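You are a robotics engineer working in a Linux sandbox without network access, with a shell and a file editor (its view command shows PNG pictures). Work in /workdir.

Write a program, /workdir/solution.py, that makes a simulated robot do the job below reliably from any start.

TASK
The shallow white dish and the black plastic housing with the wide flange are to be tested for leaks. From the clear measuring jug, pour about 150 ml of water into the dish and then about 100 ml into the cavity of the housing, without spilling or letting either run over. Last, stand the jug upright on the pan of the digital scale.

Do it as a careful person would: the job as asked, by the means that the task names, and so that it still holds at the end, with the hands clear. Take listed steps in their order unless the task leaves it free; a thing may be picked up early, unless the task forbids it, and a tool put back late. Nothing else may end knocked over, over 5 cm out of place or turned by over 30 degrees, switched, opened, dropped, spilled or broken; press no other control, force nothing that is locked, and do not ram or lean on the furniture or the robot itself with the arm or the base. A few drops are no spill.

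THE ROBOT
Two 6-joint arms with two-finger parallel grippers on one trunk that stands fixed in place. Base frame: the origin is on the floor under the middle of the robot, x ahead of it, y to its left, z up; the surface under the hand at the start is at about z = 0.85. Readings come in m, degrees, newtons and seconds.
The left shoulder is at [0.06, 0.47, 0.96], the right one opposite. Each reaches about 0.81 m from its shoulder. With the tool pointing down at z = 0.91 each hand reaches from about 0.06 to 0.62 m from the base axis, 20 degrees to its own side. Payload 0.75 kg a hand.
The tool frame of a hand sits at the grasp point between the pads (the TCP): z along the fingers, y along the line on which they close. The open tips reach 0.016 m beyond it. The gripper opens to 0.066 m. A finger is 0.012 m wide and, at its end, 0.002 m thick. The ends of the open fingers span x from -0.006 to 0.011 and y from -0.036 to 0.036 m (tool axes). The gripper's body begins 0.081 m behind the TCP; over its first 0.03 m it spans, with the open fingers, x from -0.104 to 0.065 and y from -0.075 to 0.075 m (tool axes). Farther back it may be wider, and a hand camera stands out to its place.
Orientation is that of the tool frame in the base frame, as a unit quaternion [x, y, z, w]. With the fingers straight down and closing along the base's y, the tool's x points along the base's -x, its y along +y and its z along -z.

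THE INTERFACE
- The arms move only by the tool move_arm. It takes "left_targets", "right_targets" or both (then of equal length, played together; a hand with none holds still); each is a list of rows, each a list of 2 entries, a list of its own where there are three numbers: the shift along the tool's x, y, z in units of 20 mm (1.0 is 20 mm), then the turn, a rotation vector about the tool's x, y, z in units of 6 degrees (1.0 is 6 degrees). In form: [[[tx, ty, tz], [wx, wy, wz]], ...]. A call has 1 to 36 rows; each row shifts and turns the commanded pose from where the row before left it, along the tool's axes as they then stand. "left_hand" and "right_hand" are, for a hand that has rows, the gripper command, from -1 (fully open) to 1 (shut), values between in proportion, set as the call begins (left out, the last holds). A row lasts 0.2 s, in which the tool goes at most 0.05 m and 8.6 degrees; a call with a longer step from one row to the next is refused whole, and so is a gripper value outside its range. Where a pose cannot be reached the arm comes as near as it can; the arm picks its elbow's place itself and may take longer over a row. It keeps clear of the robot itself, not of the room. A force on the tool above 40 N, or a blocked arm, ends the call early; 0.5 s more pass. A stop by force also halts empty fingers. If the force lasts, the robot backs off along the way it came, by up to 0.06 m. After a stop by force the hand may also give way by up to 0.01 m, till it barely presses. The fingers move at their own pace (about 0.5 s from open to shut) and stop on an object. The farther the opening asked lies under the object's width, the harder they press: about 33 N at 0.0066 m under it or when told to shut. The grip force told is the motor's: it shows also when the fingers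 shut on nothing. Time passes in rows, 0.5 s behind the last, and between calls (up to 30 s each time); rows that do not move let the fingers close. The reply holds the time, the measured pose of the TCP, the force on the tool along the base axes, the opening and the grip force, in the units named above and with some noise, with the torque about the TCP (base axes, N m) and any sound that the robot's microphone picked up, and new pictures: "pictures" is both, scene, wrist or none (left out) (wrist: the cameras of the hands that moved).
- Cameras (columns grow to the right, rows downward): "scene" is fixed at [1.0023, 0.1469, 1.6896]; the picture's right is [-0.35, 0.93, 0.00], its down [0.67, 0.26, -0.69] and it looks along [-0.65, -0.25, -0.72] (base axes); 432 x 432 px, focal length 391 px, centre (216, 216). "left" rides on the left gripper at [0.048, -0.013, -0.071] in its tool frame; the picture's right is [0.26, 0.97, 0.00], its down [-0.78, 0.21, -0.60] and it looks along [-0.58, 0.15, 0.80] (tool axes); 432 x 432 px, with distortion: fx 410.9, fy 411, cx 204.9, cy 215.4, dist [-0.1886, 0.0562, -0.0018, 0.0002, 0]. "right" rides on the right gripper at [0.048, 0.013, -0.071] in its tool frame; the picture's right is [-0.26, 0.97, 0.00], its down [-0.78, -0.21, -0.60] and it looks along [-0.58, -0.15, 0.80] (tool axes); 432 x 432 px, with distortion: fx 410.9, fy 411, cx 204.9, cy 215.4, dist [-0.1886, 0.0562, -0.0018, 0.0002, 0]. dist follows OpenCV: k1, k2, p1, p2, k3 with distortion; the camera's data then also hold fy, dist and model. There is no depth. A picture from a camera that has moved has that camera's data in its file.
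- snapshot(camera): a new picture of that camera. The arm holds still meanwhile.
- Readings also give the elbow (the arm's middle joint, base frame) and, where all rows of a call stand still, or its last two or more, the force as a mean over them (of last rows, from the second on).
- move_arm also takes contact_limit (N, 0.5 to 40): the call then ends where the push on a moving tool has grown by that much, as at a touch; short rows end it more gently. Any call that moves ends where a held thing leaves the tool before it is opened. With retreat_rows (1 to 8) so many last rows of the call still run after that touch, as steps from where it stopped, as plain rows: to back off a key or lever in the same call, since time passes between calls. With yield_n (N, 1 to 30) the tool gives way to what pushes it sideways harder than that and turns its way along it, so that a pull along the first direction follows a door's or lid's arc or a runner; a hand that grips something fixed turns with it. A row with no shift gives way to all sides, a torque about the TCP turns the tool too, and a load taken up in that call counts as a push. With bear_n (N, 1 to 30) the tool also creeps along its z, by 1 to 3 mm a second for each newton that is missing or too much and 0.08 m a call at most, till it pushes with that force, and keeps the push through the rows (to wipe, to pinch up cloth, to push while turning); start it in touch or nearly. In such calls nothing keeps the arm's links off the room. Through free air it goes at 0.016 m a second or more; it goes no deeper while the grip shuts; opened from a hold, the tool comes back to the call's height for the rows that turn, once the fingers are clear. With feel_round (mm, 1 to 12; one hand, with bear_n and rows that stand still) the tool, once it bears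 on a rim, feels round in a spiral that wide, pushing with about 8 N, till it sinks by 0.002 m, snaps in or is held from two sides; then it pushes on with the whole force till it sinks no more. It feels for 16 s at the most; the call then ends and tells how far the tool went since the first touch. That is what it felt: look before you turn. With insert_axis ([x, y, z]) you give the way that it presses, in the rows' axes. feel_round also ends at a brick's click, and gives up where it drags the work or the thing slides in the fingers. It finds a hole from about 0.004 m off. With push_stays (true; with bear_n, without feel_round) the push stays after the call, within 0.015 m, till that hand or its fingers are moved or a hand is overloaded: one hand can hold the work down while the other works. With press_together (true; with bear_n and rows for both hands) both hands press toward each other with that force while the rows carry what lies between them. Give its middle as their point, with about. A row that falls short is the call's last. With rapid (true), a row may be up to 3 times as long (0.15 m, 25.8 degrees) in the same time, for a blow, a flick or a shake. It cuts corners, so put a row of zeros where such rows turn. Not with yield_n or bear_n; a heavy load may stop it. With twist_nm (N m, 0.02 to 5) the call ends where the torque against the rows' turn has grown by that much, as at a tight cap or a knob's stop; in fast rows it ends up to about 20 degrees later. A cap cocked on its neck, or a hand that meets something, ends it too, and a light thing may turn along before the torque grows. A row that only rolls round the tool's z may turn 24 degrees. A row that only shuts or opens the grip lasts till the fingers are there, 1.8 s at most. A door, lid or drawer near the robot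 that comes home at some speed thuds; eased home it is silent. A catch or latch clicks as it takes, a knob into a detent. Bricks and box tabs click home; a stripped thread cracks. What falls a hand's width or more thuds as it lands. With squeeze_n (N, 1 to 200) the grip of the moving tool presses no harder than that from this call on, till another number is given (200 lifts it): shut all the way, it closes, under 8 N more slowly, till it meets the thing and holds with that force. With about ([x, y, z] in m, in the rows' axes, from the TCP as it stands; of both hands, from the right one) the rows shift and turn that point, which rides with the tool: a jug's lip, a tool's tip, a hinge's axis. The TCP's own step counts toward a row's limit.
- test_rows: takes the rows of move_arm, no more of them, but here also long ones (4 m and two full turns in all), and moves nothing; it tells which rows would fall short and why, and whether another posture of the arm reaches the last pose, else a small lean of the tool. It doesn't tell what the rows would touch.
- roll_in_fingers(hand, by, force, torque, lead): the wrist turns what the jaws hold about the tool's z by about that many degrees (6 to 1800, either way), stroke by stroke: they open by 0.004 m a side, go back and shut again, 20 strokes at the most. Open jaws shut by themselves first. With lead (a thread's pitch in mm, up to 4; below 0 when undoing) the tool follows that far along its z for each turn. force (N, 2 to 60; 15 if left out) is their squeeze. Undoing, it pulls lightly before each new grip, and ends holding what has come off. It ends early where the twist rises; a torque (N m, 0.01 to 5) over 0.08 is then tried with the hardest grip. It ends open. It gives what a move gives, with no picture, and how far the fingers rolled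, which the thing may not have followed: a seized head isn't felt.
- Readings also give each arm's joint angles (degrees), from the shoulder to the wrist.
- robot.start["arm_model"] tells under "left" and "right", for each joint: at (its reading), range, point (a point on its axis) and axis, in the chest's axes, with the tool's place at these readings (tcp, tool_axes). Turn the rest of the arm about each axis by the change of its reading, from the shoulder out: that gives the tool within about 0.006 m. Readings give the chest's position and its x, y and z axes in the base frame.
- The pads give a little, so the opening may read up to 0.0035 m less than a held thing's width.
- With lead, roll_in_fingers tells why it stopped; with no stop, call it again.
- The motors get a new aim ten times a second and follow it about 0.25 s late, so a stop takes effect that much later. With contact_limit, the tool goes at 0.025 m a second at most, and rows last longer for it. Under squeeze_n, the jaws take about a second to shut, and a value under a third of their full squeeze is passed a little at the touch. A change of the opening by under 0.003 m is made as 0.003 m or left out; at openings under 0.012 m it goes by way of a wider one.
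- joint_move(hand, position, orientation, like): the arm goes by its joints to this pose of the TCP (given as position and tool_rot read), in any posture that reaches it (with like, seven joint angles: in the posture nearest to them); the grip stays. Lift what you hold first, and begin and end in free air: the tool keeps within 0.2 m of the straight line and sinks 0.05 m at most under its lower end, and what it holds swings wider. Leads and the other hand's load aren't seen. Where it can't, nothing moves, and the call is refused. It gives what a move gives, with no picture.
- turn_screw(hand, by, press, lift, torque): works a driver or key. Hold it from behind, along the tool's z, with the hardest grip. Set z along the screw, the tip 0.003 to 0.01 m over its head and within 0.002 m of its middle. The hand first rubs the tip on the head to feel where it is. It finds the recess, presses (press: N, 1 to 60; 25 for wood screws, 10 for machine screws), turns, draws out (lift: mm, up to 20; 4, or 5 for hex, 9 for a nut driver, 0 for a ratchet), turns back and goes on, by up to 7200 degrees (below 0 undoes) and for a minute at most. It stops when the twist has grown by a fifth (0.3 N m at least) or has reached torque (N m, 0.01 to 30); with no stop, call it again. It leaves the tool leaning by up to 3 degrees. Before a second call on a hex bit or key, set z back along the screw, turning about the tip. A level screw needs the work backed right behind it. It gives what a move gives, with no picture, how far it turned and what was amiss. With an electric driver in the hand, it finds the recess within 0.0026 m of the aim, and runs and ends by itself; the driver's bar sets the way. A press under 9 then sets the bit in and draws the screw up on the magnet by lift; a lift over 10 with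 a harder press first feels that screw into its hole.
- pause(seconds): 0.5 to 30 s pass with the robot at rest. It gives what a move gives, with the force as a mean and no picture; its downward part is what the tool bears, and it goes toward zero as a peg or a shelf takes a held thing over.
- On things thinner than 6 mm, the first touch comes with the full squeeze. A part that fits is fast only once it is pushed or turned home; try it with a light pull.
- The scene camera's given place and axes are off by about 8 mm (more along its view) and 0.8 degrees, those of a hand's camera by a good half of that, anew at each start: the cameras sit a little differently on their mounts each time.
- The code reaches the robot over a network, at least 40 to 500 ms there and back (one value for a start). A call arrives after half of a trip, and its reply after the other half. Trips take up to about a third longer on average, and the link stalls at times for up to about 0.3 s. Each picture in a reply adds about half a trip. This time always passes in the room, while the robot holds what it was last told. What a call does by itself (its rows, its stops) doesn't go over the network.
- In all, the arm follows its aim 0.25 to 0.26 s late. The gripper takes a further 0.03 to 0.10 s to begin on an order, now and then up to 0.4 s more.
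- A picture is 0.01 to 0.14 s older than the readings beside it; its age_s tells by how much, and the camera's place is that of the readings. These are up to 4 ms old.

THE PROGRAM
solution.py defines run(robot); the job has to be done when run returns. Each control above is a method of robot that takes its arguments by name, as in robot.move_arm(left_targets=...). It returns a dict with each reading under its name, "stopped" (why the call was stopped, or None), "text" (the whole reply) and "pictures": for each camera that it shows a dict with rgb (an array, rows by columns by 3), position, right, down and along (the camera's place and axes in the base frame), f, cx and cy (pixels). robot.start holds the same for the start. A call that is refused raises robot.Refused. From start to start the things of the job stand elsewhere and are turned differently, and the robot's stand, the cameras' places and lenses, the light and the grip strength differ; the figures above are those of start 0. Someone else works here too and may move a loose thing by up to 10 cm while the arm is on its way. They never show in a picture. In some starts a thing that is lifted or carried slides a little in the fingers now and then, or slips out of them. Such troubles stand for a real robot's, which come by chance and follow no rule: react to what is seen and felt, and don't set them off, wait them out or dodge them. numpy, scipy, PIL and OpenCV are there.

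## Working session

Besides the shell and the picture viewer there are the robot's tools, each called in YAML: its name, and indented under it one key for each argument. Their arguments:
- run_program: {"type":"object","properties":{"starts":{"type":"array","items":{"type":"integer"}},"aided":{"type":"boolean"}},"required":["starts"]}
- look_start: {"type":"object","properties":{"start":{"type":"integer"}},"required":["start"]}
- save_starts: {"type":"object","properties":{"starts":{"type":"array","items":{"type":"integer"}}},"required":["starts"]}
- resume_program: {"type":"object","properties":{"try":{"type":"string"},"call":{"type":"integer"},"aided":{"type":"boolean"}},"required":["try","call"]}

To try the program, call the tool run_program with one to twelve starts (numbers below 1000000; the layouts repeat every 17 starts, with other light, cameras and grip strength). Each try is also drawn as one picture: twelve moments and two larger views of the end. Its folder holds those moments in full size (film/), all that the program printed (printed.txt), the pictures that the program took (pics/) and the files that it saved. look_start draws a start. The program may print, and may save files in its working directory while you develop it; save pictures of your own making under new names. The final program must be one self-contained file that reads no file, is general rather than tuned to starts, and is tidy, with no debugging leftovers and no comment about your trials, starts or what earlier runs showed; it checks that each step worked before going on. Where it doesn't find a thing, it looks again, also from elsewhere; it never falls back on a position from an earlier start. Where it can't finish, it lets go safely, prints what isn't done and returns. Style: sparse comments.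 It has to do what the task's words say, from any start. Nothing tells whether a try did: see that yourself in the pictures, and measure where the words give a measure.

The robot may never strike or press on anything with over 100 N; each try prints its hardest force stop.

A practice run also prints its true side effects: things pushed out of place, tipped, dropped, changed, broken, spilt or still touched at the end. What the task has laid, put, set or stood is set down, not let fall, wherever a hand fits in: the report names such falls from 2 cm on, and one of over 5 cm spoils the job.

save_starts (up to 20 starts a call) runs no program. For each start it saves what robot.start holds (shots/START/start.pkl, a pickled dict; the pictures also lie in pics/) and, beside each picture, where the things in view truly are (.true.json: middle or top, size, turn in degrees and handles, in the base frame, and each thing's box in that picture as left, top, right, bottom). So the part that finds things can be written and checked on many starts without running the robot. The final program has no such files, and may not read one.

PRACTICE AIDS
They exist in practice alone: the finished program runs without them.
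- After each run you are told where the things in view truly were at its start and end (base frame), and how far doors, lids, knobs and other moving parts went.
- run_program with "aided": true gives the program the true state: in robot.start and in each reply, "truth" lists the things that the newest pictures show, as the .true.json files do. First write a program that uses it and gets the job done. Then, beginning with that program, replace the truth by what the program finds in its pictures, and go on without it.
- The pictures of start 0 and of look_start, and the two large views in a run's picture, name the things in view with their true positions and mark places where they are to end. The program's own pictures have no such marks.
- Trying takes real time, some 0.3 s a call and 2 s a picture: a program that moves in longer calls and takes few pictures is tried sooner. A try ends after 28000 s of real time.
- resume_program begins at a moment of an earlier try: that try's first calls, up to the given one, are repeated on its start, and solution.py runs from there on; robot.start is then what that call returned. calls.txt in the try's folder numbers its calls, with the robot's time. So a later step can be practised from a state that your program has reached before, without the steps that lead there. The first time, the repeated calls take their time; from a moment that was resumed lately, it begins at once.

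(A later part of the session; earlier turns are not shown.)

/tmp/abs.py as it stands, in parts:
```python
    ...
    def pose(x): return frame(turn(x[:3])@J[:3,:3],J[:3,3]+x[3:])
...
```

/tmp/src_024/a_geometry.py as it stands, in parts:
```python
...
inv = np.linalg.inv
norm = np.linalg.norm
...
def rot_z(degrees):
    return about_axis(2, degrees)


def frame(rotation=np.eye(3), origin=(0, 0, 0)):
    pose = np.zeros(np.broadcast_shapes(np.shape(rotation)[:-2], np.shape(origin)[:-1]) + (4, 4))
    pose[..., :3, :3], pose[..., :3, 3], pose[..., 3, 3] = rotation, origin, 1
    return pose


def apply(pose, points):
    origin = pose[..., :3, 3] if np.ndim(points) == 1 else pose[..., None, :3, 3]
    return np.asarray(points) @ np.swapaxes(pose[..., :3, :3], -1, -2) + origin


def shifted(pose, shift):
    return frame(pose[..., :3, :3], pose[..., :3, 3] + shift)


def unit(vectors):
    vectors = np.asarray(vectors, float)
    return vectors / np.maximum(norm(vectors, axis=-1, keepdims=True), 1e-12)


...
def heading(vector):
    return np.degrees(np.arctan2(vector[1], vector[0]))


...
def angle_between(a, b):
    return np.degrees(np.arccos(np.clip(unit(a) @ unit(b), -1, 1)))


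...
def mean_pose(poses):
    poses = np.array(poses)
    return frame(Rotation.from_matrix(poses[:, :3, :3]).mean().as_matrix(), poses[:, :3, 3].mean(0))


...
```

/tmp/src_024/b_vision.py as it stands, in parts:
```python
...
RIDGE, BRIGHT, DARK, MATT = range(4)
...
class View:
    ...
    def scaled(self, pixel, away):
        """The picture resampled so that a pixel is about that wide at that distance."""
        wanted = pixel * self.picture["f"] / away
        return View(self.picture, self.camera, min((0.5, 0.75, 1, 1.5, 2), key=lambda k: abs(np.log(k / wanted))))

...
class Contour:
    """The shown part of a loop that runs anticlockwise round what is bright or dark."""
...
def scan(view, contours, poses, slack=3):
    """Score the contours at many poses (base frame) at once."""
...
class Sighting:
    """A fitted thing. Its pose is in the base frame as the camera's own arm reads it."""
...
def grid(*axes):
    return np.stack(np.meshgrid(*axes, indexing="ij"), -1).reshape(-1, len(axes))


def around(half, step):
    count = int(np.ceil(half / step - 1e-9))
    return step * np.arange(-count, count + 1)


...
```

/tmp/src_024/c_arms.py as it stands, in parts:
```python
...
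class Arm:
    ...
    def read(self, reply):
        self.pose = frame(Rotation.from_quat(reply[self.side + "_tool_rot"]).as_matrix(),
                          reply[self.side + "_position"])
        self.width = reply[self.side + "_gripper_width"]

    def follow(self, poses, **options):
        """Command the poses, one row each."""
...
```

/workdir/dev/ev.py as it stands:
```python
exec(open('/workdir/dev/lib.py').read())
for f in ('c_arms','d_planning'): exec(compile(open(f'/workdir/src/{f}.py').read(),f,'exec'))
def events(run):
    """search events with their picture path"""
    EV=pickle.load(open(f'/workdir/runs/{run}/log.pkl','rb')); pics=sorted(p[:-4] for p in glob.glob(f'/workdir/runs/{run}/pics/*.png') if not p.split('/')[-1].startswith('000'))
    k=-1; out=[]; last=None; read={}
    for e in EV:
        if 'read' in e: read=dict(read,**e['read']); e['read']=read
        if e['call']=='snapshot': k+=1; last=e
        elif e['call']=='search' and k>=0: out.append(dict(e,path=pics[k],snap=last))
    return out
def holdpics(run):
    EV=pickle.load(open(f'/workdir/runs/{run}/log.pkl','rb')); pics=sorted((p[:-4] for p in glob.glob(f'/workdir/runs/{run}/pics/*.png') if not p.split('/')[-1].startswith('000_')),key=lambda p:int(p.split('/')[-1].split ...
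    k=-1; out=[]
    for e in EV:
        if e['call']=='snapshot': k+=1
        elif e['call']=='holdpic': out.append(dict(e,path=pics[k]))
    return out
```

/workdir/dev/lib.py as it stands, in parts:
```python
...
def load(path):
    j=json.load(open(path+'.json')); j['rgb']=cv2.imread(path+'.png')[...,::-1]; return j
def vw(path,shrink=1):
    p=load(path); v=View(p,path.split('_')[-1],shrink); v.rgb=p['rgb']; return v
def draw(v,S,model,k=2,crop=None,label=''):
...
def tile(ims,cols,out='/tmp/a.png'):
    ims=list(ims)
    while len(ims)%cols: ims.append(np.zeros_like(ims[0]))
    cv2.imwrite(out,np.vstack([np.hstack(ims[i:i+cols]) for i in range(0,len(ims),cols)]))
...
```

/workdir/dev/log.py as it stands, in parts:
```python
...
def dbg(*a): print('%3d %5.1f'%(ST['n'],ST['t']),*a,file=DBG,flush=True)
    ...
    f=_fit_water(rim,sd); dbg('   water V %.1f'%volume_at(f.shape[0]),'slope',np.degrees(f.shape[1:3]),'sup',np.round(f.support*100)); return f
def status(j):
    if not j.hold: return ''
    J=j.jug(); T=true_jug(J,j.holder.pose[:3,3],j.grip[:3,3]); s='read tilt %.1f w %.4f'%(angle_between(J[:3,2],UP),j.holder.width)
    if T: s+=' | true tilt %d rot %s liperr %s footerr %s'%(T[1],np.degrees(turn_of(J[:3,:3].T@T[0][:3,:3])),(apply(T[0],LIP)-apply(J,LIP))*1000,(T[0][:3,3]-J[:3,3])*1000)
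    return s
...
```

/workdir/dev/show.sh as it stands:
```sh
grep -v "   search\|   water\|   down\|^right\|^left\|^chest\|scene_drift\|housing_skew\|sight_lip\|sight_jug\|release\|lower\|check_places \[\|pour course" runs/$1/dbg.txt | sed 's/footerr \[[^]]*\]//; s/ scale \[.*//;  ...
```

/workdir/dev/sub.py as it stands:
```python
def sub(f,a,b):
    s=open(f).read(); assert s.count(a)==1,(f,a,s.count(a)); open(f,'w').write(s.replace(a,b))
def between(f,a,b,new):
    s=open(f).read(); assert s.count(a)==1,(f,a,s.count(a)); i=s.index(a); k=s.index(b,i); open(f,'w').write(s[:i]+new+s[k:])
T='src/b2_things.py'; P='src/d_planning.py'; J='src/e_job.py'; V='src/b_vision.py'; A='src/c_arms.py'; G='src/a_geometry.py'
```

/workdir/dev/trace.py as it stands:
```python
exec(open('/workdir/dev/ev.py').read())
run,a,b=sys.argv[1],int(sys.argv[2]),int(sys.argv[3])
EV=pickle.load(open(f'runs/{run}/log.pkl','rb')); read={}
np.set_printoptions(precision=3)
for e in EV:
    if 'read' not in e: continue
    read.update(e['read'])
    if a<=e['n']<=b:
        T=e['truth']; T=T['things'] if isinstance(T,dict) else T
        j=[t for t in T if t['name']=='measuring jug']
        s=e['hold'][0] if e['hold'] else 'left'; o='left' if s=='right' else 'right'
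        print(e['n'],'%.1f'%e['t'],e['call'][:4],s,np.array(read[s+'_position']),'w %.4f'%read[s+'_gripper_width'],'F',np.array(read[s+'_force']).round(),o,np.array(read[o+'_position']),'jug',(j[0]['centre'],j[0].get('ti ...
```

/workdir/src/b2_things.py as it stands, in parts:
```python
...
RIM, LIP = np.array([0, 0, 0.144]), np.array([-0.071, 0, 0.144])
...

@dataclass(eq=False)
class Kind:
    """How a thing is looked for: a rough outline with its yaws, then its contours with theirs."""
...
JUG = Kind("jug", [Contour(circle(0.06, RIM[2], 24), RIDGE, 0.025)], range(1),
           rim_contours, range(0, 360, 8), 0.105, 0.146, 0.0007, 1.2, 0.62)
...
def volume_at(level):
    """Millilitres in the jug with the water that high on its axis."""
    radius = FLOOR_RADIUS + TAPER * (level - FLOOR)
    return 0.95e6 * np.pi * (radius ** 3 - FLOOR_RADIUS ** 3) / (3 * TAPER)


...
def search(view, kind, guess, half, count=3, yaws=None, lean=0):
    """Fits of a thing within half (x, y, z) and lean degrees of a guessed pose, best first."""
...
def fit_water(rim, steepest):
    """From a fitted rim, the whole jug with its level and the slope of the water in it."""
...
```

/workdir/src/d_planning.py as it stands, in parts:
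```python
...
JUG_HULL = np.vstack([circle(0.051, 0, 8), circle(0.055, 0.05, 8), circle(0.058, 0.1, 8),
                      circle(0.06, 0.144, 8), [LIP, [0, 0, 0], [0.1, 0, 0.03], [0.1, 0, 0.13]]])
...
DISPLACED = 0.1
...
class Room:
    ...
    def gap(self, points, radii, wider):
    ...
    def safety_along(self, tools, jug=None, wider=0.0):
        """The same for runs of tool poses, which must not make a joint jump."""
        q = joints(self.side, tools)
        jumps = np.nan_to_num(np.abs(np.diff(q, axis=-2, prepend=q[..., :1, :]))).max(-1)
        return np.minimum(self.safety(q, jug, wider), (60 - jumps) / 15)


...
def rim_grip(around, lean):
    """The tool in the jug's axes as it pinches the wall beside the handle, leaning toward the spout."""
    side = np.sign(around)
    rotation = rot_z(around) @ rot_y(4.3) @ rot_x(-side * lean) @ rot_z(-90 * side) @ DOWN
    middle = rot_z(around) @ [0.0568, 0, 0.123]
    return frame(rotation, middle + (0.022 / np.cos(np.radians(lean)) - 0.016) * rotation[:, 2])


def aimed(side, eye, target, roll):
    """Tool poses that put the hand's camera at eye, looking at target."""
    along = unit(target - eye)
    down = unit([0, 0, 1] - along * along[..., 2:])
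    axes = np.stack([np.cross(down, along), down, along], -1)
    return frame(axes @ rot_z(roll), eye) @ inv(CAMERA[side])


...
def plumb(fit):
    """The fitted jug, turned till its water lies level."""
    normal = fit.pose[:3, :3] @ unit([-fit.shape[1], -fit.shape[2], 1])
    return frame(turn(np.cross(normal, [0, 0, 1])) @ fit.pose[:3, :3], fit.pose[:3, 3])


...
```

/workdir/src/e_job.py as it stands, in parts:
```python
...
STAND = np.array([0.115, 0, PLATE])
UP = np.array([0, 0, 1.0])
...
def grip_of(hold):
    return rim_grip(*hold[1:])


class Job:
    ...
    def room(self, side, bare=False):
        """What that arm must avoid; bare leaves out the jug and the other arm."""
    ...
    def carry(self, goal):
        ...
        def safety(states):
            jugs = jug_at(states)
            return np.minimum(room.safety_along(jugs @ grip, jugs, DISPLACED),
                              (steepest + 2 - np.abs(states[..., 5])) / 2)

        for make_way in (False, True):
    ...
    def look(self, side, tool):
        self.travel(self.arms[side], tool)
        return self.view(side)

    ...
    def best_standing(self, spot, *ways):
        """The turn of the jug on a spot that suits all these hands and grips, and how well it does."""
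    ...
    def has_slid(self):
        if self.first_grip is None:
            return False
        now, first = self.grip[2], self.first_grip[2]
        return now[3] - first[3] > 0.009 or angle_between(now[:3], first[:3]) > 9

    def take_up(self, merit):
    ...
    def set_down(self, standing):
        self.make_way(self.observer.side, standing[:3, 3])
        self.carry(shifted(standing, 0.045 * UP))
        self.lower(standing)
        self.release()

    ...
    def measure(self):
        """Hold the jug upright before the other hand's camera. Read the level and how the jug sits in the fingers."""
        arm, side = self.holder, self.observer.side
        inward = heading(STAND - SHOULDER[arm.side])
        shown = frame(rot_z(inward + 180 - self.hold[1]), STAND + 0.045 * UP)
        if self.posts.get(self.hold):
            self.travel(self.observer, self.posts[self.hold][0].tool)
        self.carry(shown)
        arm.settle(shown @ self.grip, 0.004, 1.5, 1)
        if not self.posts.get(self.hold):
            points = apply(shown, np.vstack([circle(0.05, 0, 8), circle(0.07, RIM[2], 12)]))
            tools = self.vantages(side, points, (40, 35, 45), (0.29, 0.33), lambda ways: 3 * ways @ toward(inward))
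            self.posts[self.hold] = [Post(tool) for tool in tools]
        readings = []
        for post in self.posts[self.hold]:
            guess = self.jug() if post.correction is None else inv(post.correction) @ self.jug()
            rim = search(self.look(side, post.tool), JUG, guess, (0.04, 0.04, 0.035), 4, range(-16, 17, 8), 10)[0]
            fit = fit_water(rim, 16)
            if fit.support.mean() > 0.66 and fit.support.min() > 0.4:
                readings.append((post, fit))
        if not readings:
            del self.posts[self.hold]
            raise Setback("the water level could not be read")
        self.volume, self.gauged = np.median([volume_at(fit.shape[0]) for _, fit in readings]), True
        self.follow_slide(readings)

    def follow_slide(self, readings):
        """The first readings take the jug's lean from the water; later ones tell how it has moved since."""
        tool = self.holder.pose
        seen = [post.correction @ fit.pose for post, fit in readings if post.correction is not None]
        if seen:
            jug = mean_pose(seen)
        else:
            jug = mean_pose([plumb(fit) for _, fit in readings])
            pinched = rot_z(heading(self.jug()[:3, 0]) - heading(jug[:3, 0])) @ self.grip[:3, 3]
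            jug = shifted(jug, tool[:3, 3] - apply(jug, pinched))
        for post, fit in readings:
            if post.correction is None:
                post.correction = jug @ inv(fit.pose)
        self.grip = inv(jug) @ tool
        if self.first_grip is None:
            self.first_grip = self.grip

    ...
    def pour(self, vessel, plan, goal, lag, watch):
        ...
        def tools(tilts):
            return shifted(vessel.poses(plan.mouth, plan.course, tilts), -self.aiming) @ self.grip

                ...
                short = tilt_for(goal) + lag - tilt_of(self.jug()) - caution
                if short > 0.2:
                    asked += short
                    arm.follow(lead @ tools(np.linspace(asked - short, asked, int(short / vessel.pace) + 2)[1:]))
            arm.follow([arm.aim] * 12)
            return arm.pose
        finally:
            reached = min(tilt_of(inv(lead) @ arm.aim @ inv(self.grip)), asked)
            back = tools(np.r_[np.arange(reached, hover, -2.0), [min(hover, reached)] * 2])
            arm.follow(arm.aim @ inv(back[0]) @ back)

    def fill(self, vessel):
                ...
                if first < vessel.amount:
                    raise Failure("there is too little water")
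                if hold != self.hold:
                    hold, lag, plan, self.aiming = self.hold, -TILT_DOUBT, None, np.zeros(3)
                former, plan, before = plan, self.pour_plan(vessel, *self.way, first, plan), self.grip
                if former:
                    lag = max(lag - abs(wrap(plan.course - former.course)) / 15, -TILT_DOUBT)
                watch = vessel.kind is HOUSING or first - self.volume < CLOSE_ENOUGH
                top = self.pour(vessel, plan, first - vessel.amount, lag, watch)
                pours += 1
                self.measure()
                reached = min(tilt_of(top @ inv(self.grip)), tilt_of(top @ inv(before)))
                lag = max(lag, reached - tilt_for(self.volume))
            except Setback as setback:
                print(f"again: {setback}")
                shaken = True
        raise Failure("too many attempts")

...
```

View /tmp/a.png

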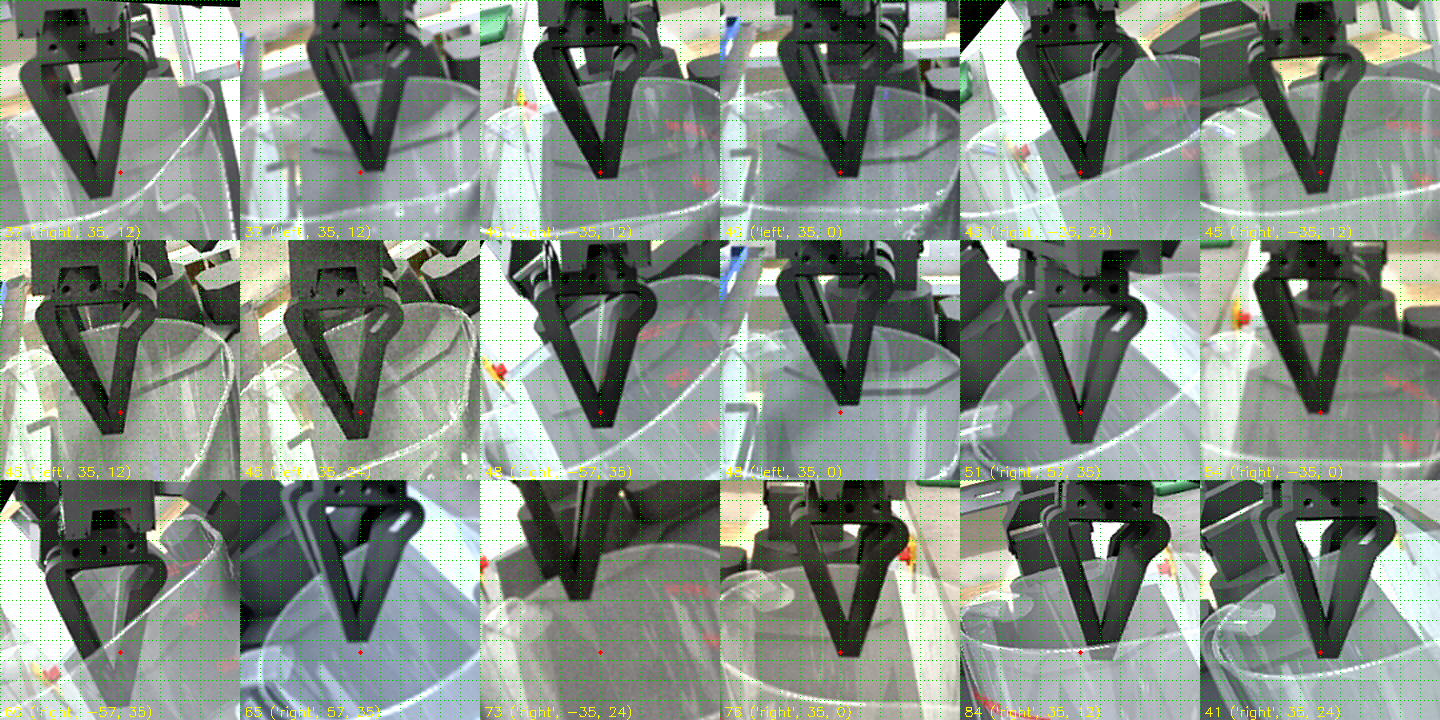

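```bash
cd /workdir && cat > /tmp/e3.py <<'EOF'
exec(open('dev/sub.py').read())
sub(P,'''def aimed(side, eye, target, roll):''','''def finger_height(fits, grip):
    """How far above its place in that grip the inner finger shows on the fitted jugs' wall, or None."""
    inward = unit(grip[:3, 1] * np.sign(-grip[:3, 1] @ grip[:3, 3]))
    finger = frame(np.c_[np.cross(inward, grip[:3, 2]), -grip[:3, 2], inward], apply(grip, [0, 0, 0.016]))
    cells = grid(around(28, 1.5), np.arange(-0.035, 0.042, 0.0015), around(12, 4))
    poses = frame(rot_z(cells[:, 0]), np.outer(cells[:, 1], [0, 0, 1])) @ finger @ frame(rot_z(cells[:, 2]))
    scores = np.mean([scan(fit.view, FINGER, fit.pose @ poses, 1) for fit in fits], 0)
    return cells[np.argmax(scores), 1], scores.max(), cells[np.argmax(scores)], scores[np.abs(cells[:,1]-cells[np.argmax(scores), 1])>0.009].max()


def aimed(side, eye, target, roll):''')
sub(T,'''@dataclass(eq=False)
class Kind:''','''def edge(start, end, count):
    return Contour(np.linspace([*start, 0], [*end, 0], count + 2), DARK, 0.1, slice(1, -1))


# The wedge of a finger, seen from the side of its pad's back.
FINGER = [edge((-0.016, 0.03), (-0.005, 0), 9), edge((-0.005, 0), (0.005, 0), 5), edge((0.005, 0), (0.016, 0.03), 9)]


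@dataclass(eq=False)
class Kind:''')
EOF
python /tmp/e3.py; cat > /tmp/abs5.py <<'EOF'
exec(open('/workdir/dev/ev.py').read())
S=pickle.load(open('/tmp/abs0.pkl','rb'))+pickle.load(open('/tmp/abs1.pkl','rb'))
S=[s for s in S if s['sup'].mean()>0.66 and s['sup'].min()>0.4 and s['true'] is not None]
G=[]
for s in S:
    if G and G[-1][-1]['run']==s['run'] and s['n']-G[-1][-1]['n']<7: G[-1].append(s)
    else: G.append([s])
R=[]
for g in G:
    F=[]
    for s in g:
        v=vw(s['path']); v=v.scaled(JUG.pixel,norm(apply(s['pose'],RIM)-v.pose[:3,3])); F.append(Sighting(v,s['pose'],s['shape'],s['sup'],0))
    grip=rim_grip(*s['hold'][1:]); t=time.time(); h,q,c,q2=finger_height(F,grip); t=time.time()-t
    one=[finger_height([f],grip)[0]*1000 for f in F]
    tr=np.mean([(s['tool'][:3,3]-apply(s['true'],grip[:3,3]))[2]*1000 for s in g])
    R.append((h*1000,tr,q,q2,np.ptp(one),c[0],c[2],t))
    if abs(h)>0.011 or q<0.5 or np.ptp(one)>4 or abs(h*1000-tr)>10: print(s['run'][4:],g[0]['n'],s['hold'],'h %.0f true %.0f q %.2f q2 %.2f'%R[-1][:4],np.round(one),c[[0,2]])
R=np.array(R); print(np.percentile(R,[0,10,50,90,100],axis=0).round(2)); print(np.std(R[:,0]-R[:,1]),np.mean(R[:,0]-R[:,1]))
EOF
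python /tmp/abs5.py
```

```text
start37 13 ('right', 35, 12) h -9 true -7 q 0.44 q2 0.34 [-9. -5.] [-12.   8.]
start40 14 ('right', -35, 12) h -3 true 4 q 0.49 q2 0.30 [-3. -3. -5.] [-3.  8.]
start45 14 ('right', -35, 12) h -9 true -3 q 0.47 q2 0.31 [-9. -9. -6.] [6. 4.]
start45 212 ('left', 35, 24) h -11 true -6 q 0.44 q2 0.28 [-11.  -9. -11.] [-9. 12.]
start48 21 ('right', -57, 35) h -5 true 1 q 0.48 q2 0.27 [-8. -5. -8.] [3. 8.]
start51 13 ('right', 57, 35) h -12 true -9 q 0.36 q2 0.29 [-11. -11.   9.] [-10.5   8. ]
start60 47 ('right', -57, 35) h -20 true -30 q 0.38 q2 0.29 [-20. -21. -20.] [13.5 12. ]
start60 154 ('left', 35, 0) h -8 true -4 q 0.49 q2 0.30 [-8. -8. -5.] [ 6. -4.]
start73 14 ('right', -35, 24) h 28 true 34 q 0.56 q2 0.29 [30. 30. 30.] [-1.5  8. ]
start80 15 ('right', -35, 24) h -6 true -2 q 0.52 q2 0.39 [-6. -6.  3.] [-6.  4.]
start80 93 ('left', 35, 0) h -9 true -8 q 0.50 q2 0.34 [ -9. -11.] [ 4.5 -4. ]
start84 17 ('right', 35, 12) h -6 true -11 q 0.39 q2 0.30 [-5. -6. -6.] [ 9. 12.]
start84 89 ('left', 35, 12) h 4 true 4 q 0.49 q2 0.31 [3. 3. 3.] [ 1.5 12. ]
start39 16 ('right', 35, 12) h 36 true 34 q 0.55 q2 0.23 [36. 34. 34.] [6. 0.]
start41 13 ('right', -35, 24) h -8 true -4 q 0.46 q2 0.31 [-8. -8. -8.] [1.5 4. ]
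start41 42 ('right', 35, 24) h -5 true -5 q 0.49 q2 0.37 [-5. -5.  3.] [ 0. 12.]
start44 16 ('right', 35, 24) h -6 true -17 q 0.47 q2 0.41 [ 6. -8.] [1.5 0. ]
start44 45 ('right', -35, 24) h -8 true 3 q 0.51 q2 0.28 [-8. -8. -9.] [-1.5 12. ]
start46 81 ('left', 35, 0) h -5 true -4 q 0.48 q2 0.28 [-5. -5. -9.] [  7.5 -12. ]
start49 14 ('right', -35, 24) h -8 true -3 q 0.54 q2 0.37 [-6. -2. -8.] [-7.5  8. ]
start53 28 ('right', 57, 35) h -12 true 1 q 0.52 q2 0.42 [-14. -12.] [  3. -12.]
start53 135 ('left', 35, 0) h -0 true 3 q 0.44 q2 0.25 [-2. -3. -2.] [ -1.5 -12. ]
start58 160 ('right', -57, 35) h -3 true -12 q 0.48 q2 0.32 [-5. -5. -5.] [4.5 8. ]
start58 233 ('left', 35, 24) h -3 true -3 q 0.43 q2 0.28 [-6. -5. -6.] [ -1.5 -12. ]
start61 20 ('right', 57, 35) h -14 true -11 q 0.31 q2 0.29 [-12. -12.] [-1.5 -4. ]
start66 13 ('right', 57, 35) h 3 true -8 q 0.52 q2 0.37 [3. 3. 9.] [7.5 0. ]
start74 13 ('right', -57, 35) h -11 true 1 q 0.45 q2 0.27 [ -9.  -8. -11.] [-7.5  8. ]
start74 103 ('left', 35, 0) h -9 true -6 q 0.40 q2 0.35 [-5. -8.  7.] [-7.5  4. ]
start79 104 ('right', -35, 24) h -3 true 7 q 0.53 q2 0.30 [-5. -2. -5.] [9. 8.]
start81 13 ('right', -35, 24) h -6 true -6 q 0.49 q2 0.35 [-8. -8. -8.] [6. 0.]
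start81 85 ('left', 35, 0) h -0 true -4 q 0.46 q2 0.29 [-2. -0.] [4.5 8. ]
[[-20.   -29.5    0.31   0.23   0.   -12.   -12.     0.19]
 [ -9.5   -9.38   0.44   0.27   0.    -7.35 -11.6    0.39]
 [ -5.    -2.93   0.52   0.31   1.5    1.5    4.     0.57]
 [  5.5    6.35   0.57   0.37   5.85  10.5   12.     0.62]
 [ 35.5   34.34   0.73   0.42  19.5   16.5   12.     0.66]]
4.998556891611598 -1.5258043354355448
```

```bash
cd /workdir && for r in 69 72 76 79 80 81 84; do echo == $r; sh dev/show.sh 025_start$r | grep "plan\|WATER\|TOP\|measure\|lookout None" | sed 's/ liperr \[[^]]*\]//; s/ grip \[.*//; s/ w 0.00[0-9]*//; s/course.*merit/m/; s/^ *[0-9]* [0-9.]* //; s/ [0-9]* [0-9]* [0-9.]* rt [0-9.]* / /' | tr '\n' ';' | sed 's/measure //g; s/mouth \[[^]]*\]//g; s/  */ /g'; echo; done; grep -B8 "measure FAILED" runs/025_start81/dbg.txt | cut -c1-150
```

```text
== 69
V=328.7 rt 4.7 tt 4;plan m 0.71 onset 58.2 goal 66.0 lag -5.0;TOP rt 61.0 tt 57 lipz 103;V=340.4 rt 0.3 tt 2;plan m 0.71 onset 57.7 goal 66.0 lag 2.9;WATER 61.56 tt 58 ;TOP rt 70.2 tt 67 lipz 80;V=170.8 rt 0.8 tt 3;V=170.4 rt 6.8 tt 7;plan m 0.62 onset 66.6 goal 74.9 lag -5.0;WATER 71.23 tt 67 ;TOP rt 79.7 tt 75 lipz 104;V=65.8 rt 7.4 tt 7;
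== 72
V=322.9 rt 1.5 tt 3;plan m 0.61 onset 58.5 goal 66.4 lag -5.0;TOP rt 61.4 tt 56 lipz 107;V=321.3 rt 12.0 tt 12;V=330.4 rt 0.3 tt 1;plan m 0.61 onset 58.1 goal 66.4 lag -2.4;WATER 58.32 tt 58 ;TOP rt 67.3 tt 67 lipz 104;V=169.6 rt 0.6 tt 1;V=168.3 rt 1.5 tt 1;plan m 0.72 onset 66.7 goal 75.1 lag -5.0;WATER 71.00 tt 67 ;TOP rt 79.2 tt 75 lipz 106;V=72.2 rt 7.5 tt 7;
== 76
V=296.6 rt 3.3 tt 2;plan m 0.72 onset 59.7 goal 68.2 lag -5.0;WATER 62.00 tt 59 lip;TOP rt 71.1 tt 69 lipz 84;V=144.3 rt 0.7 tt 1;V=146.9 rt 5.5 tt 3;plan m 0.49 onset 68.2 goal 77.7 lag -5.0;WATER 71.73 tt 68 ;TOP rt 81.4 tt 78 lipz 110;V=41.0 rt 0.2 tt 2;
== 79
V=310.1 rt 2.8 tt 3;plan m 0.56 onset 59.1 goal 67.2 lag -5.0;lookout None;TOP rt 62.1 tt 56 lipz 97;V=307.1 rt 6.7 tt 7;plan m 0.61 onset 59.2 goal 67.2 lag -2.4;WATER 61.64 tt 58 ;TOP rt 70.4 tt 66 lipz 75;V=172.1 rt 1.2 tt 1;V=174.9 rt 5.1 tt 6;plan m 0.54 onset 66.3 goal 67.2 lag -5.0;TOP rt 62.2 tt 57 lipz 100;V=173.8 rt 3.2 tt 4;plan m 0.55 onset 66.4 goal 67.2 lag -5.0;TOP rt 62.2 tt 59 lipz 102;V=170.7 rt 1.2 tt 1;V=174.8 rt 4.7 tt 3;plan m 0.26 onset 66.3 goal 74.4 lag -5.0;WATER 73.91 tt 66 ;TOP rt 82.0 tt 75 lipz 137;V=75.1 rt 5.8 tt 6;
== 80
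V=325.6 rt 4.5 tt 5;plan m 0.61 onset 58.3 goal 66.2 lag -5.0;WATER 58.71 tt 58 ;TOP rt 67.0 tt 66 lipz 99;V=176.3 rt 1.4 tt 1;V=174.8 rt 1.8 tt 1;plan m 0.59 onset 66.3 goal 74.4 lag -5.0;WATER 68.60 tt 66 ;TOP rt 77.1 tt 74 lipz 115;V=79.2 rt 3.4 tt 5;
== 81
V=301.3 rt 4.1 tt 4;plan m 0.64 onset 59.5 goal 67.8 lag -5.0;WATER 59.72 tt 59 ;TOP rt 68.4 tt 68 lipz 99;V=154.1 rt 1.3 tt 1;V=152.1 rt 5.5 tt 6;plan m 0.63 onset 67.8 goal 77.0 lag -5.0;WATER 69.74 tt 68 ;TOP rt 79.2 tt 77 lipz 110;FAILED the water level could not be read;V=53.8 rt 1.3 tt 2;
== 84
V=319.1 rt 2.9 tt 4;plan m 0.80 onset 58.6 goal 66.7 lag -5.0;WATER 57.66 tt 58 ;TOP rt 66.1 tt 66 lipz 98;V=173.9 rt 1.0 tt 3;V=170.4 rt 1.3 tt 1;plan m 0.32 onset 66.6 goal 74.9 lag -5.0;WATER 68.28 tt 67 ;TOP rt 76.8 tt 75 lipz 136;V=71.2 rt 1.0 tt 2;
139 230.0  WATER 69.74 21 2777 0.986 read tilt 69.7 w 0.0026 | true tilt 68 rot [ 5.1  2.3 -1.8] 
142 243.2   TOP read tilt 79.2 w 0.0025 | true tilt 77 rot [ 6.   2.8 -2.5] liperr [-5.8 -3.1 -7.2] footerr [-15.9   4.2 -14.4] mouth ahead/left [ 11.
147 258.5    search right jug q [0.36, 0.35] off [31.3 51.3  9.3] rot [-4.3 11.5  5.8]
147 258.5    water V 563.9 slope [16.2 13. ] sup [43. 15. 38. 27.]
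149 262.6    search right jug q [0.41, 0.39] off [ 6.7  6.8 33.4] rot [ -1.6   9.7 -15.6]
149 262.6    water V 628.8 slope [ -7.6 -15.5] sup [43. 22. 55. 62.]
151 267.7    search right jug q [0.41, 0.39] off [-24.9  14.7   8.1] rot [ 1.5 -0.3 14.9]
151 267.7    water V 44.0 slope [-7.5 -9. ] sup [39. 57. 86. 40.]
151 267.7 measure FAILED the water level could not be read
```

```bash
cd /workdir && cat > /tmp/m3.py <<'EOF'
exec(open('/workdir/dev/ev.py').read())
ims=[]
for e in events('025_start81'):
    if e['kind']=='jug' and tuple(e['half'])==(0.04,0.04,0.035) and e['n']>140:
        v=vw(e['path']); ims.append(draw(v,Sighting(v,e['guess'],np.array([]),None,0),rim_contours,k=1,label='%d q%.2f'%(e['n'],e['q'])))
tile(ims,3)
EOF
python /tmp/m3.py; python dev/trace.py 025_start81 142 162 | grep move | cut -c1-200; grep -A14 "measure FAILED" runs/025_start81/dbg.txt | cut -c1-220 | tail -8
```

```text
142 243.2 move left [0.331 0.331 1.076] w 0.0025 F [2. 2. 0.] right [0.228 0.09  1.167] jug ([0.371, 0.349, 1.026], 77, [0.922, 1.129])
143 246.7 move left [0.348 0.361 1.075] w 0.0025 F [-1. -2. -9.] right [0.228 0.09  1.167] jug ([0.38, 0.362, 1.017], 57, [0.903, 1.131])
144 252.2 move left [0.349 0.36  1.077] w 0.0025 F [ 1. -3. -6.] right [ 0.161 -0.16   1.059] jug ([0.381, 0.361, 1.019], 57, [0.905, 1.132])
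145 257.4 move left [0.108 0.056 0.999] w 0.0025 F [ 0. -3.  5.] right [ 0.16  -0.16   1.059] jug ([0.116, 0.009, 0.962], 3, [0.885, 1.038])
146 258.5 move left [0.106 0.055 0.994] w 0.0025 F [-2.  1.  3.] right [ 0.16  -0.16   1.059] jug ([0.112, 0.008, 0.956], 2, [0.88, 1.033])
148 262.6 move left [0.106 0.056 0.993] w 0.0025 F [-1.  3.  0.] right [ 0.072 -0.16   1.06 ] jug ([0.112, 0.009, 0.955], 2, [0.879, 1.031])
150 267.7 move left [0.106 0.056 0.992] w 0.0025 F [ 0.  3. -1.] right [ 0.231 -0.121  1.065] jug ([0.112, 0.009, 0.954], 2, [0.878, 1.03])
152 271.5 move left [0.104 0.083 1.022] w 0.0025 F [  2. -17.  -0.] right [ 0.232 -0.121  1.065] jug ([0.11, 0.037, 0.982], 1, [0.909, 1.056])
153 276.5 move left [0.103 0.084 1.022] w 0.0025 F [  1. -14.  -1.] right [ 0.273 -0.422  1.146] jug ([0.109, 0.038, 0.982], 1, [0.909, 1.055])
154 278.9 move left [0.107 0.056 1.001] w 0.0025 F [-1. -2.  5.] right [ 0.273 -0.423  1.146] jug ([0.114, 0.009, 0.963], 2, [0.887, 1.04])
156 282.9 move left [0.107 0.056 0.998] w 0.0025 F [-2.  8. -2.] right [ 0.272 -0.423  1.146] jug ([0.113, 0.009, 0.96], 2, [0.884, 1.036])
157 286.8 move left [0.107 0.055 0.998] w 0.0025 F [-1.  7. -2.] right [ 0.115 -0.17   1.068] jug ([0.114, 0.009, 0.96], 2, [0.884, 1.036])
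159 291.0 move left [0.107 0.055 0.998] w 0.0025 F [-1.  5. -1.] right [ 0.196 -0.148  1.063] jug ([0.114, 0.008, 0.96], 2, [0.884, 1.036])
161 296.1 move left [0.107 0.055 0.997] w 0.0025 F [-1.  4. -1.] right [ 0.031 -0.143  1.058] jug ([0.114, 0.008, 0.959], 2, [0.883, 1.035])
162 296.1    water V 54.1 slope [-0.9  1.8] sup [ 60. 100.  52. 100.]
162 296.1 measure V=53.8 read tilt 1.3 w 0.0025 | true tilt 2 rot [-0.2  2.2 -0.6] liperr [-8.6 -2.   9.1] footerr [-10.   -7.6   6.4] grip [-0.9  1.3  0. ] [ 4.   2.9 -1.7]
165 305.4 check_places [15.6  2.4] read tilt 0.6 w 0.0025 | true tilt 2 rot [-0.4  2.3 -1.3] liperr [-6.1 -0.8 10.1] footerr [-5.6 -7.2  7.3]
167 310.6    down 11.0 of 9.0 foot 881.7 [0.886, 1.035]
168 312.0    down 6.3 of 7.0 foot 875.4 [0.879, 1.029]
169 313.5    down 6.5 of 7.0 foot 869.0 [0.873, 1.023]
170 315.0    down 6.4 of 7.0 foot 862.7 [0.866, 1.017]
171 316.5    down 0.3 of 7.0 foot 863.0 [0.866, 1.017]
```

View /tmp/a.png

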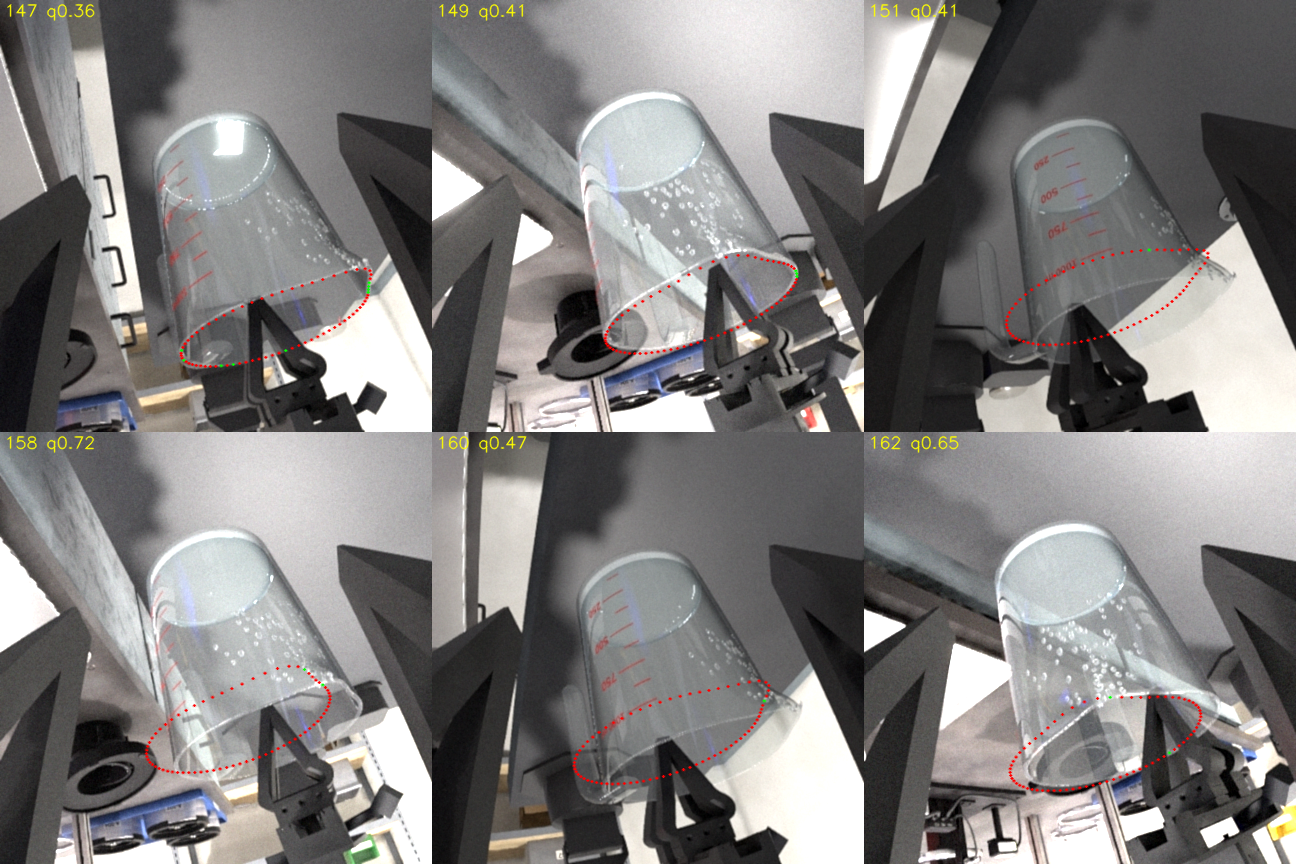

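```bash
cd /workdir && cat > /tmp/e4.py <<'EOF'
exec(open('dev/sub.py').read())
sub(P,'''    return cells[np.argmax(scores), 1], scores.max(), cells[np.argmax(scores)], scores[np.abs(cells[:,1]-cells[np.argmax(scores), 1])>0.009].max()
''','''    return cells[np.argmax(scores), 1] if scores.max() > 0.42 else 0.0
''')
sub(P,"shows on the fitted jugs' wall, or None.","shows on the fitted jug's wall.")
sub(T,"# The wedge of a finger, seen from the side of its pad's back.","# The wedge of a finger, with the middle of its tip as the origin.")
sub(J,'''            rim = search(self.look(side, post.tool), JUG, guess, (0.04, 0.04, 0.035), 4, range(-16, 17, 8), 10)[0]
            fit = fit_water(rim, 16)
            if fit.support.mean() > 0.66 and fit.support.min() > 0.4:
                readings.append((post, fit))
        if not readings:
            del self.posts[self.hold]
''','''            view = self.look(side, post.tool)
            for half, lean in (((0.04, 0.04, 0.035), 10), ((0.006, 0.006, 0), 3)):
                fit = fit_water(search(view, JUG, guess, half, 4, range(-16, 17, 8), lean)[0], 16)
                if fit.support.mean() > 0.66 and fit.support.min() > 0.4:
                    readings.append((post, fit))
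                    break
        if not readings:
            del self.posts[self.hold]
            self.misfits.append(self.hold)
            if self.misfits.count(self.hold) > 1:
                self.set_down(self.best_standing(STAND, self.way)[1])
''')
sub(J,'''            jug = mean_pose([plumb(fit) for _, fit in readings])
            pinched = rot_z(heading(self.jug()[:3, 0]) - heading(jug[:3, 0])) @ self.grip[:3, 3]
''','''            fits, meant = [fit for _, fit in readings], grip_of(self.hold)
            jug = mean_pose([plumb(fit) for fit in fits])
            pinched = rot_z(heading(self.jug()[:3, 0]) - heading(jug[:3, 0])) @ self.grip[:3, 3]
            pinched[2] = meant[2, 3] + finger_height(fits, meant)
''')
sub(J,'''"""The first readings take the jug's lean from the water; later ones tell how it has moved since."""''',
'''"""First readings take the jug's lean from the water and its height from the finger; later ones track it."""''')
sub(J,'''        return now[3] - first[3] > 0.009 or angle_between(now[:3], first[:3]) > 9
''','''        shallow = now[3] > min(first[3] + 0.009, grip_of(self.hold)[2, 3] + 0.017)
        return shallow or angle_between(now[:3], first[:3]) > 9
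''')
sub(J,'''            return np.minimum(room.safety_along(jugs @ grip, jugs, DISPLACED),
                              (steepest + 2 - np.abs(states[..., 5])) / 2)
''','''            room_to_slide = np.maximum(room.gap(apply(jugs, JUG_HULL), 0.0, 0.0) / 0.07, 0.4)
            return np.min([room.safety_along(jugs @ grip, jugs, DISPLACED), room_to_slide,
                           (steepest + 2 - np.abs(states[..., 5])) / 2], 0)
''')
sub(J,'''            back = tools(np.r_[np.arange(reached, hover, -2.0), [min(hover, reached)] * 2])
            arm.follow(arm.aim @ inv(back[0]) @ back)
''','''            back = tools(np.r_[np.arange(reached, hover, -2.0), [min(hover, reached)] * 4])
            rise = np.minimum(0.008 * np.arange(len(back)), 0.03)
            arm.follow(shifted(arm.aim @ inv(back[0]) @ back, np.outer(rise, UP)))
''')
sub(J,'''first - vessel.amount, lag, watch)
                pours += 1
                self.measure()
''','''first - vessel.amount - 2 * min(pours, 5), lag, watch)
                pours += 1
                self.measure()
                first = max(first, (first + self.volume) / 2)
''')
EOF
python /tmp/e4.py; cat > /tmp/m4.py <<'EOF'
exec(open('/workdir/dev/ev.py').read())
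for run in ('025_start81','025_start73','025_start69','025_start72'):
  for e in events(run):
    if e['kind']=='jug' and tuple(e['half'])==(0.04,0.04,0.035) and (e['q']<0.55 or (run[-2:] in('69','72') and e['n']<60)):
        v=vw(e['path']); o=''
        for half,lean in (((0.04,0.04,0.035),10),((0.006,0.006,0),3)):
            f=fit_water(search(v,JUG,e['guess'],half,4,range(-16,17,8),lean)[0],16); o+=' | V %.0f %s %s'%(volume_at(f.shape[0]),np.round(f.support*100).astype(int),'OK' if f.support.mean()>0.66 and f.support.min()>0.4 else '')
        print(run[-2:],e['n'],o)
EOF
python /tmp/m4.py
```

```text
81 85  | V 150 [54 81 60 92] OK | V 174 [19 27 53 19] 
81 87  | V 154 [52 95 62 92] OK | V 276 [38 25 60 11] 
81 89  | V 156 [39 96 66 88]  | V 571 [12 45 50 23] 
81 147  | V 564 [43 15 38 27]  | V 50 [ 50 100  76  83] OK
81 149  | V 629 [43 22 55 62]  | V 52 [ 67  96  61 100] OK
81 151  | V 44 [39 57 86 40]  | V 328 [14 54 59 19] 
81 160  | V 50 [40 88 90 79]  | V 10 [19 63 29 83] 
73 27  | V 246 [33 55 49 72]  | V 637 [27 37 24 48] 
73 29  | V 347 [47 24 62 13]  | V 281 [24 26 57 18] 
73 31  | V 536 [22 27 50 30]  | V 179 [12  8 45 44] 
73 39  | V 402 [31 34 17 56]  | V 378 [26 31 36 50] 
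73 41  | V 372 [38 47 59 15]  | V 269 [13 25 32 56] 
73 43  | V 474 [32 37 62 62]  | V 505 [20 44 38 16] 
73 51  | V 306 [41 25 60 24]  | V 258 [31 25 49 28] 
73 55  | V 616 [41 32 66 69]  | V 594 [28 51 48 33] 
73 81  | V 201 [44 47 33 62]  | V 455 [11 73 48 92] 
73 83  | V 197 [39 29 49 71]  | V 201 [38 38 45 71] 
73 128  | V 168 [ 55 100  60  88] OK | V 168 [ 55 100  60  88] OK
73 132  | V 16 [40 38 21 62]  | V 161 [55 93 69 79] OK
69 13  | V 328 [76 96 59 92] OK | V 562 [13 26 55 34] 
69 15  | V 329 [60 96 62 88] OK | V 277 [34 25 25 74] 
69 17  | V 331 [ 70  93  59 100] OK | V 574 [13 40 61 25] 
69 67  | V 100 [41 28 41 62]  | V 329 [ 68 100  45  83] OK
69 69  | V 162 [47 37 79 50]  | V 329 [ 51 100  59  92] OK
69 129  | V 170 [54 93 52 92] OK | V 306 [32 59 32 29] 
69 207  | V 586 [43 34 44 52]  | V 66 [ 77 100  55  96] OK
69 209  | V 72 [ 36 100  72  96]  | V 72 [ 40 100  72  96] OK
72 15  | V 324 [ 76 100  58 100] OK | V 206 [34 39 49 92] 
72 17  | V 323 [ 73  96  49 100] OK | V 219 [33 41 21 26] 
72 19  | V 322 [ 62 100  59  96] OK | V 214 [29 32 59 14] 
72 100  | V 465 [32 19 72 29]  | V 335 [ 59 100  52  96] OK
72 132  | V 168 [44 96 62 92] OK | V 168 [61 96 62 88] OK
72 237  | V 73 [53 92 72 88] OK | V 73 [53 92 72 83] OK
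```

```bash
cd /workdir && cat > /tmp/e5.py <<'EOF'
exec(open('dev/sub.py').read())
between(J,'''            guess = self.jug() if post.correction is None else inv(post.correction) @ self.jug()''','''        if not readings:''','''            view, guess, spans = self.look(side, post.tool), self.jug(), [((0.04, 0.04, 0.035), 10)]
            if post.correction is not None:
                guess, spans = inv(post.correction) @ guess, spans + [((0.006, 0.006, 0), 3)]
            rims = [search(view, JUG, guess, half, 4, range(-16, 17, 8), lean)[0] for half, lean in spans]
            fit = max((fit_water(rim, 16) for rim in rims), key=lambda fit: fit.support.sum())
            if fit.support.mean() > 0.66 and fit.support.min() > 0.4:
                readings.append((post, fit))
''')
sub('dev/log.py','''def status(j):''','''_fh=finger_height
def finger_height(fits,grip):
    h=_fh(fits,grip); dbg('finger %.1f'%(1000*h)); return h
def status(j):''')
EOF
python /tmp/e5.py; sed -n 1,200p dev/fake.py | cut -c1-220
```

```text
# kinematic dry run with truth-based sightings
import pickle,json,sys,time,os,builtins
exec(open('/workdir/dev/lib.py').read())
for f in ('c_arms','d_planning','e_job'): exec(compile(open(f'/workdir/src/{f}.py').read(),f,'exec'))
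class Fake:
    class Refused(Exception): pass
    def __init__(s,n,seed=0,move=0):
        s.start=pickle.load(open(f'/workdir/shots/{n}/start.pkl','rb')); T=start_truth(n); s.rng=np.random.default_rng(seed)
        s.P={K:truth_of(T,K.name) for K in (JUG,DISH,HOUSING,SCALE)}; s.t=0; s.held=None; s.pics=0; s.V=330; s.got={DISH:0,HOUSING:0}; s.calls=0; s.worst=9
        s.T={h:frame(Rotation.from_quat(s.start[h+'_tool_rot']).as_matrix(),s.start[h+'_position']) for h in('left','right')}
        s.w={'left':.066,'right':.066}; s.press=0; s.err=s.rng.normal(2,1.5); s.log=[]; s.q3=99
    def reply(s):
        r=dict(stopped=None,text='',time_s=s.t,pictures=s.start['pictures']); s.calls+=1
        for h,T in s.T.items():
            T=shifted(T,s.press*UP) if s.held and s.held[0]==h else T
            r.update({h+'_tool_rot':Rotation.from_matrix(T[:3,:3]).as_quat(),h+'_position':T[:3,3],h+'_gripper_width':s.w[h],h+'_force':[0,0,0],h+'_grip_force':0})
        return r
    def snapshot(s,camera):
        s.t+=0.5; s.pics+=1; r=s.reply(); p=dict(s.start['pictures'][camera])
        if camera!='scene':
            C=s.T[camera]@CAMERA[camera]; p.update(position=C[:3,3],right=C[:3,0],down=C[:3,1],along=C[:3,2])
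        r['pictures']={camera:p}; return r
    def pause(s,seconds): s.t+=seconds+0.4; return s.reply()
    def move_arm(s,**k):
        for h in s.T:
            if h+'_hand' in k:
                if k[h+'_hand']>0.9: s.held=(h,frame(turn(np.radians(s.rng.normal(0,[3.5,2,5]))))@inv(s.T[h])@s.P[JUG]); s.w[h]=0.003
                else:
                    s.w[h]=0.033*(1-k[h+'_hand'])
                    if s.held and s.held[0]==h: s.held=None; s.press=0
            rows=k.get(h+'_targets',[]); assert len(rows)<=36
            for t,w in rows:
                assert norm(t)<=2.5 and norm(w)*6<=8.6,(t,w)
                s.T[h]=s.T[h]@frame(turn(np.radians(w)*6),np.array(t)*0.02); s.t+=0.2
                q=joints(h,s.T[h])
                if not (np.all(q>=LOWEST) and np.all(q<=HIGHEST)): print('LIMIT',h,q)
                if s.held and s.held[0]==h:
                    s.q3=min(s.q3,q[2]); J=s.T[h]@s.held[1]; x,y=J[:2,3]; floor=PLATE if x<0.21 else 0.868 if norm(J[:2,3]-s.P[SCALE][:2,3])<0.1 else TABLE
                    s.press=max(0,floor-J[2,3]); s.P[JUG]=J=shifted(J,s.press*UP)
                    keep=np.interp(angle_between(J[:3,2],UP)-s.err,TILTS,KEPT)
                    if keep<s.V:
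                        K=min(s.got,key=lambda K:norm(apply(J,LIP)[:2]-s.P[K][:2,3])); s.got[K]+=s.V-keep; s.V=keep
                        if norm(apply(J,LIP)[:2]-s.P[K][:2,3])>0.045: print('SPILL')
        s.t+=0.9; return s.reply()
def search(view,kind,guess,half,count=3,yaws=None,lean=0):
    kind=JUG if kind is WEIGHED else kind; P=F.P[kind]; pts=apply(inv(view.pose)@P,circle(min(kind.radius,0.09) if kind is not JUG else 0.06,kind.top if kind is not HOUSING else 0.076,24)); seen=(view.pixels(view.project
    ok=np.all(np.abs(P[:2,3]-guess[:2,3])<np.array(half[:2])+0.01) and seen>0.2
    return [Sighting(view,P.copy() if ok else guess,np.zeros(0),np.array([0.9 if ok else 0.2]),(0.9 if ok else 0.2)*seen**.5)]
def fit_water(rim,sd):
    lv=np.linspace(0.003,0.1,200); return Sighting(rim.view,rim.pose,np.array([np.interp(F.V,volume_at(lv),lv),*(-rim.pose[2,:2]/rim.pose[2,2])]),np.array([rim.support[0],1,1,1]),rim.quality)
def lip_chart(views,jugs,hand):
    c=views[1].locate(apply(F.P[JUG],LIP)); r,k=np.indices((432,432)); vis=unhidden(views[1].pose[:3,3],apply(jugs[1],NEAR_LIP),hand[:,:3],hand[:,3]+0.007).mean()
    ray=unit(apply(jugs[1],LIP)-views[1].pose[:3,3])
    if not any(l.startswith(views[1].camera[0]+':') for l in F.log): F.log.append('%s:%.1f/f%.1f/e%d'%(views[1].camera[0],vis,-ray@jugs[1][:3,2],-np.degrees(np.arcsin(ray[2]))))
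    return 0.8*vis*np.exp(-((k-c[0])**2+(r-c[1])**2)/400)
def wrapm(name,fmt):
    f=getattr(Job,name)
    def g(self,*a,**k):
        r=f(self,*a,**k); F.log.append(fmt(self,a,r)); return r
    setattr(Job,name,g)
wrapm('pick',lambda j,a,r:'pick(%s%d/%d)'%(a[0][0][0],*a[0][1:]))
wrapm('pour',lambda j,a,r:'pour(c%d m%.2f l%d q%d)'%(a[1].course,a[1].merit,1000*norm(a[1].mouth-j.places[a[0].kind][:3,3]),F.q3)+(setattr(F,'q3',99) or ''))
class Lookout:
    def __init__(s,view,inside,black): s.camera=view.camera; s.plain=np.ones((432,432),bool); s.V=F.V
    def sees_water(s,view): return F.V<s.V-0.01
wrapm('set_down',lambda j,a,r:'down')
_route=route
def route(start,goals,spread,safety):
    c=_route(start,goals,spread,safety)
    if c is None: F.log.append('NOROUTE')
    else:
        m=safety(bezier(c,np.linspace(0,1,50))).min()
        if m<0.2: F.log.append('[%s %.2f@%d]'%('/'.join(f.function for f in __import__('inspect').stack()[2:4]),m,2*np.argmin(safety(bezier(c,np.linspace(0,1,50))))))
    return c
if __name__=='__main__':
    for n in sys.argv[1:]:
        F=Fake(n,int(n)); t=time.time(); out=[]; print=lambda *a:out.append(' '.join(map(str,a))); run(F); print=builtins.print
        print(n,' '.join(F.log),'|',' '.join(dict.fromkeys(out)),'| t %.0f pics %d calls %d cpu %.0f'%(F.t,F.pics,F.calls,time.time()-t),flush=True)
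```

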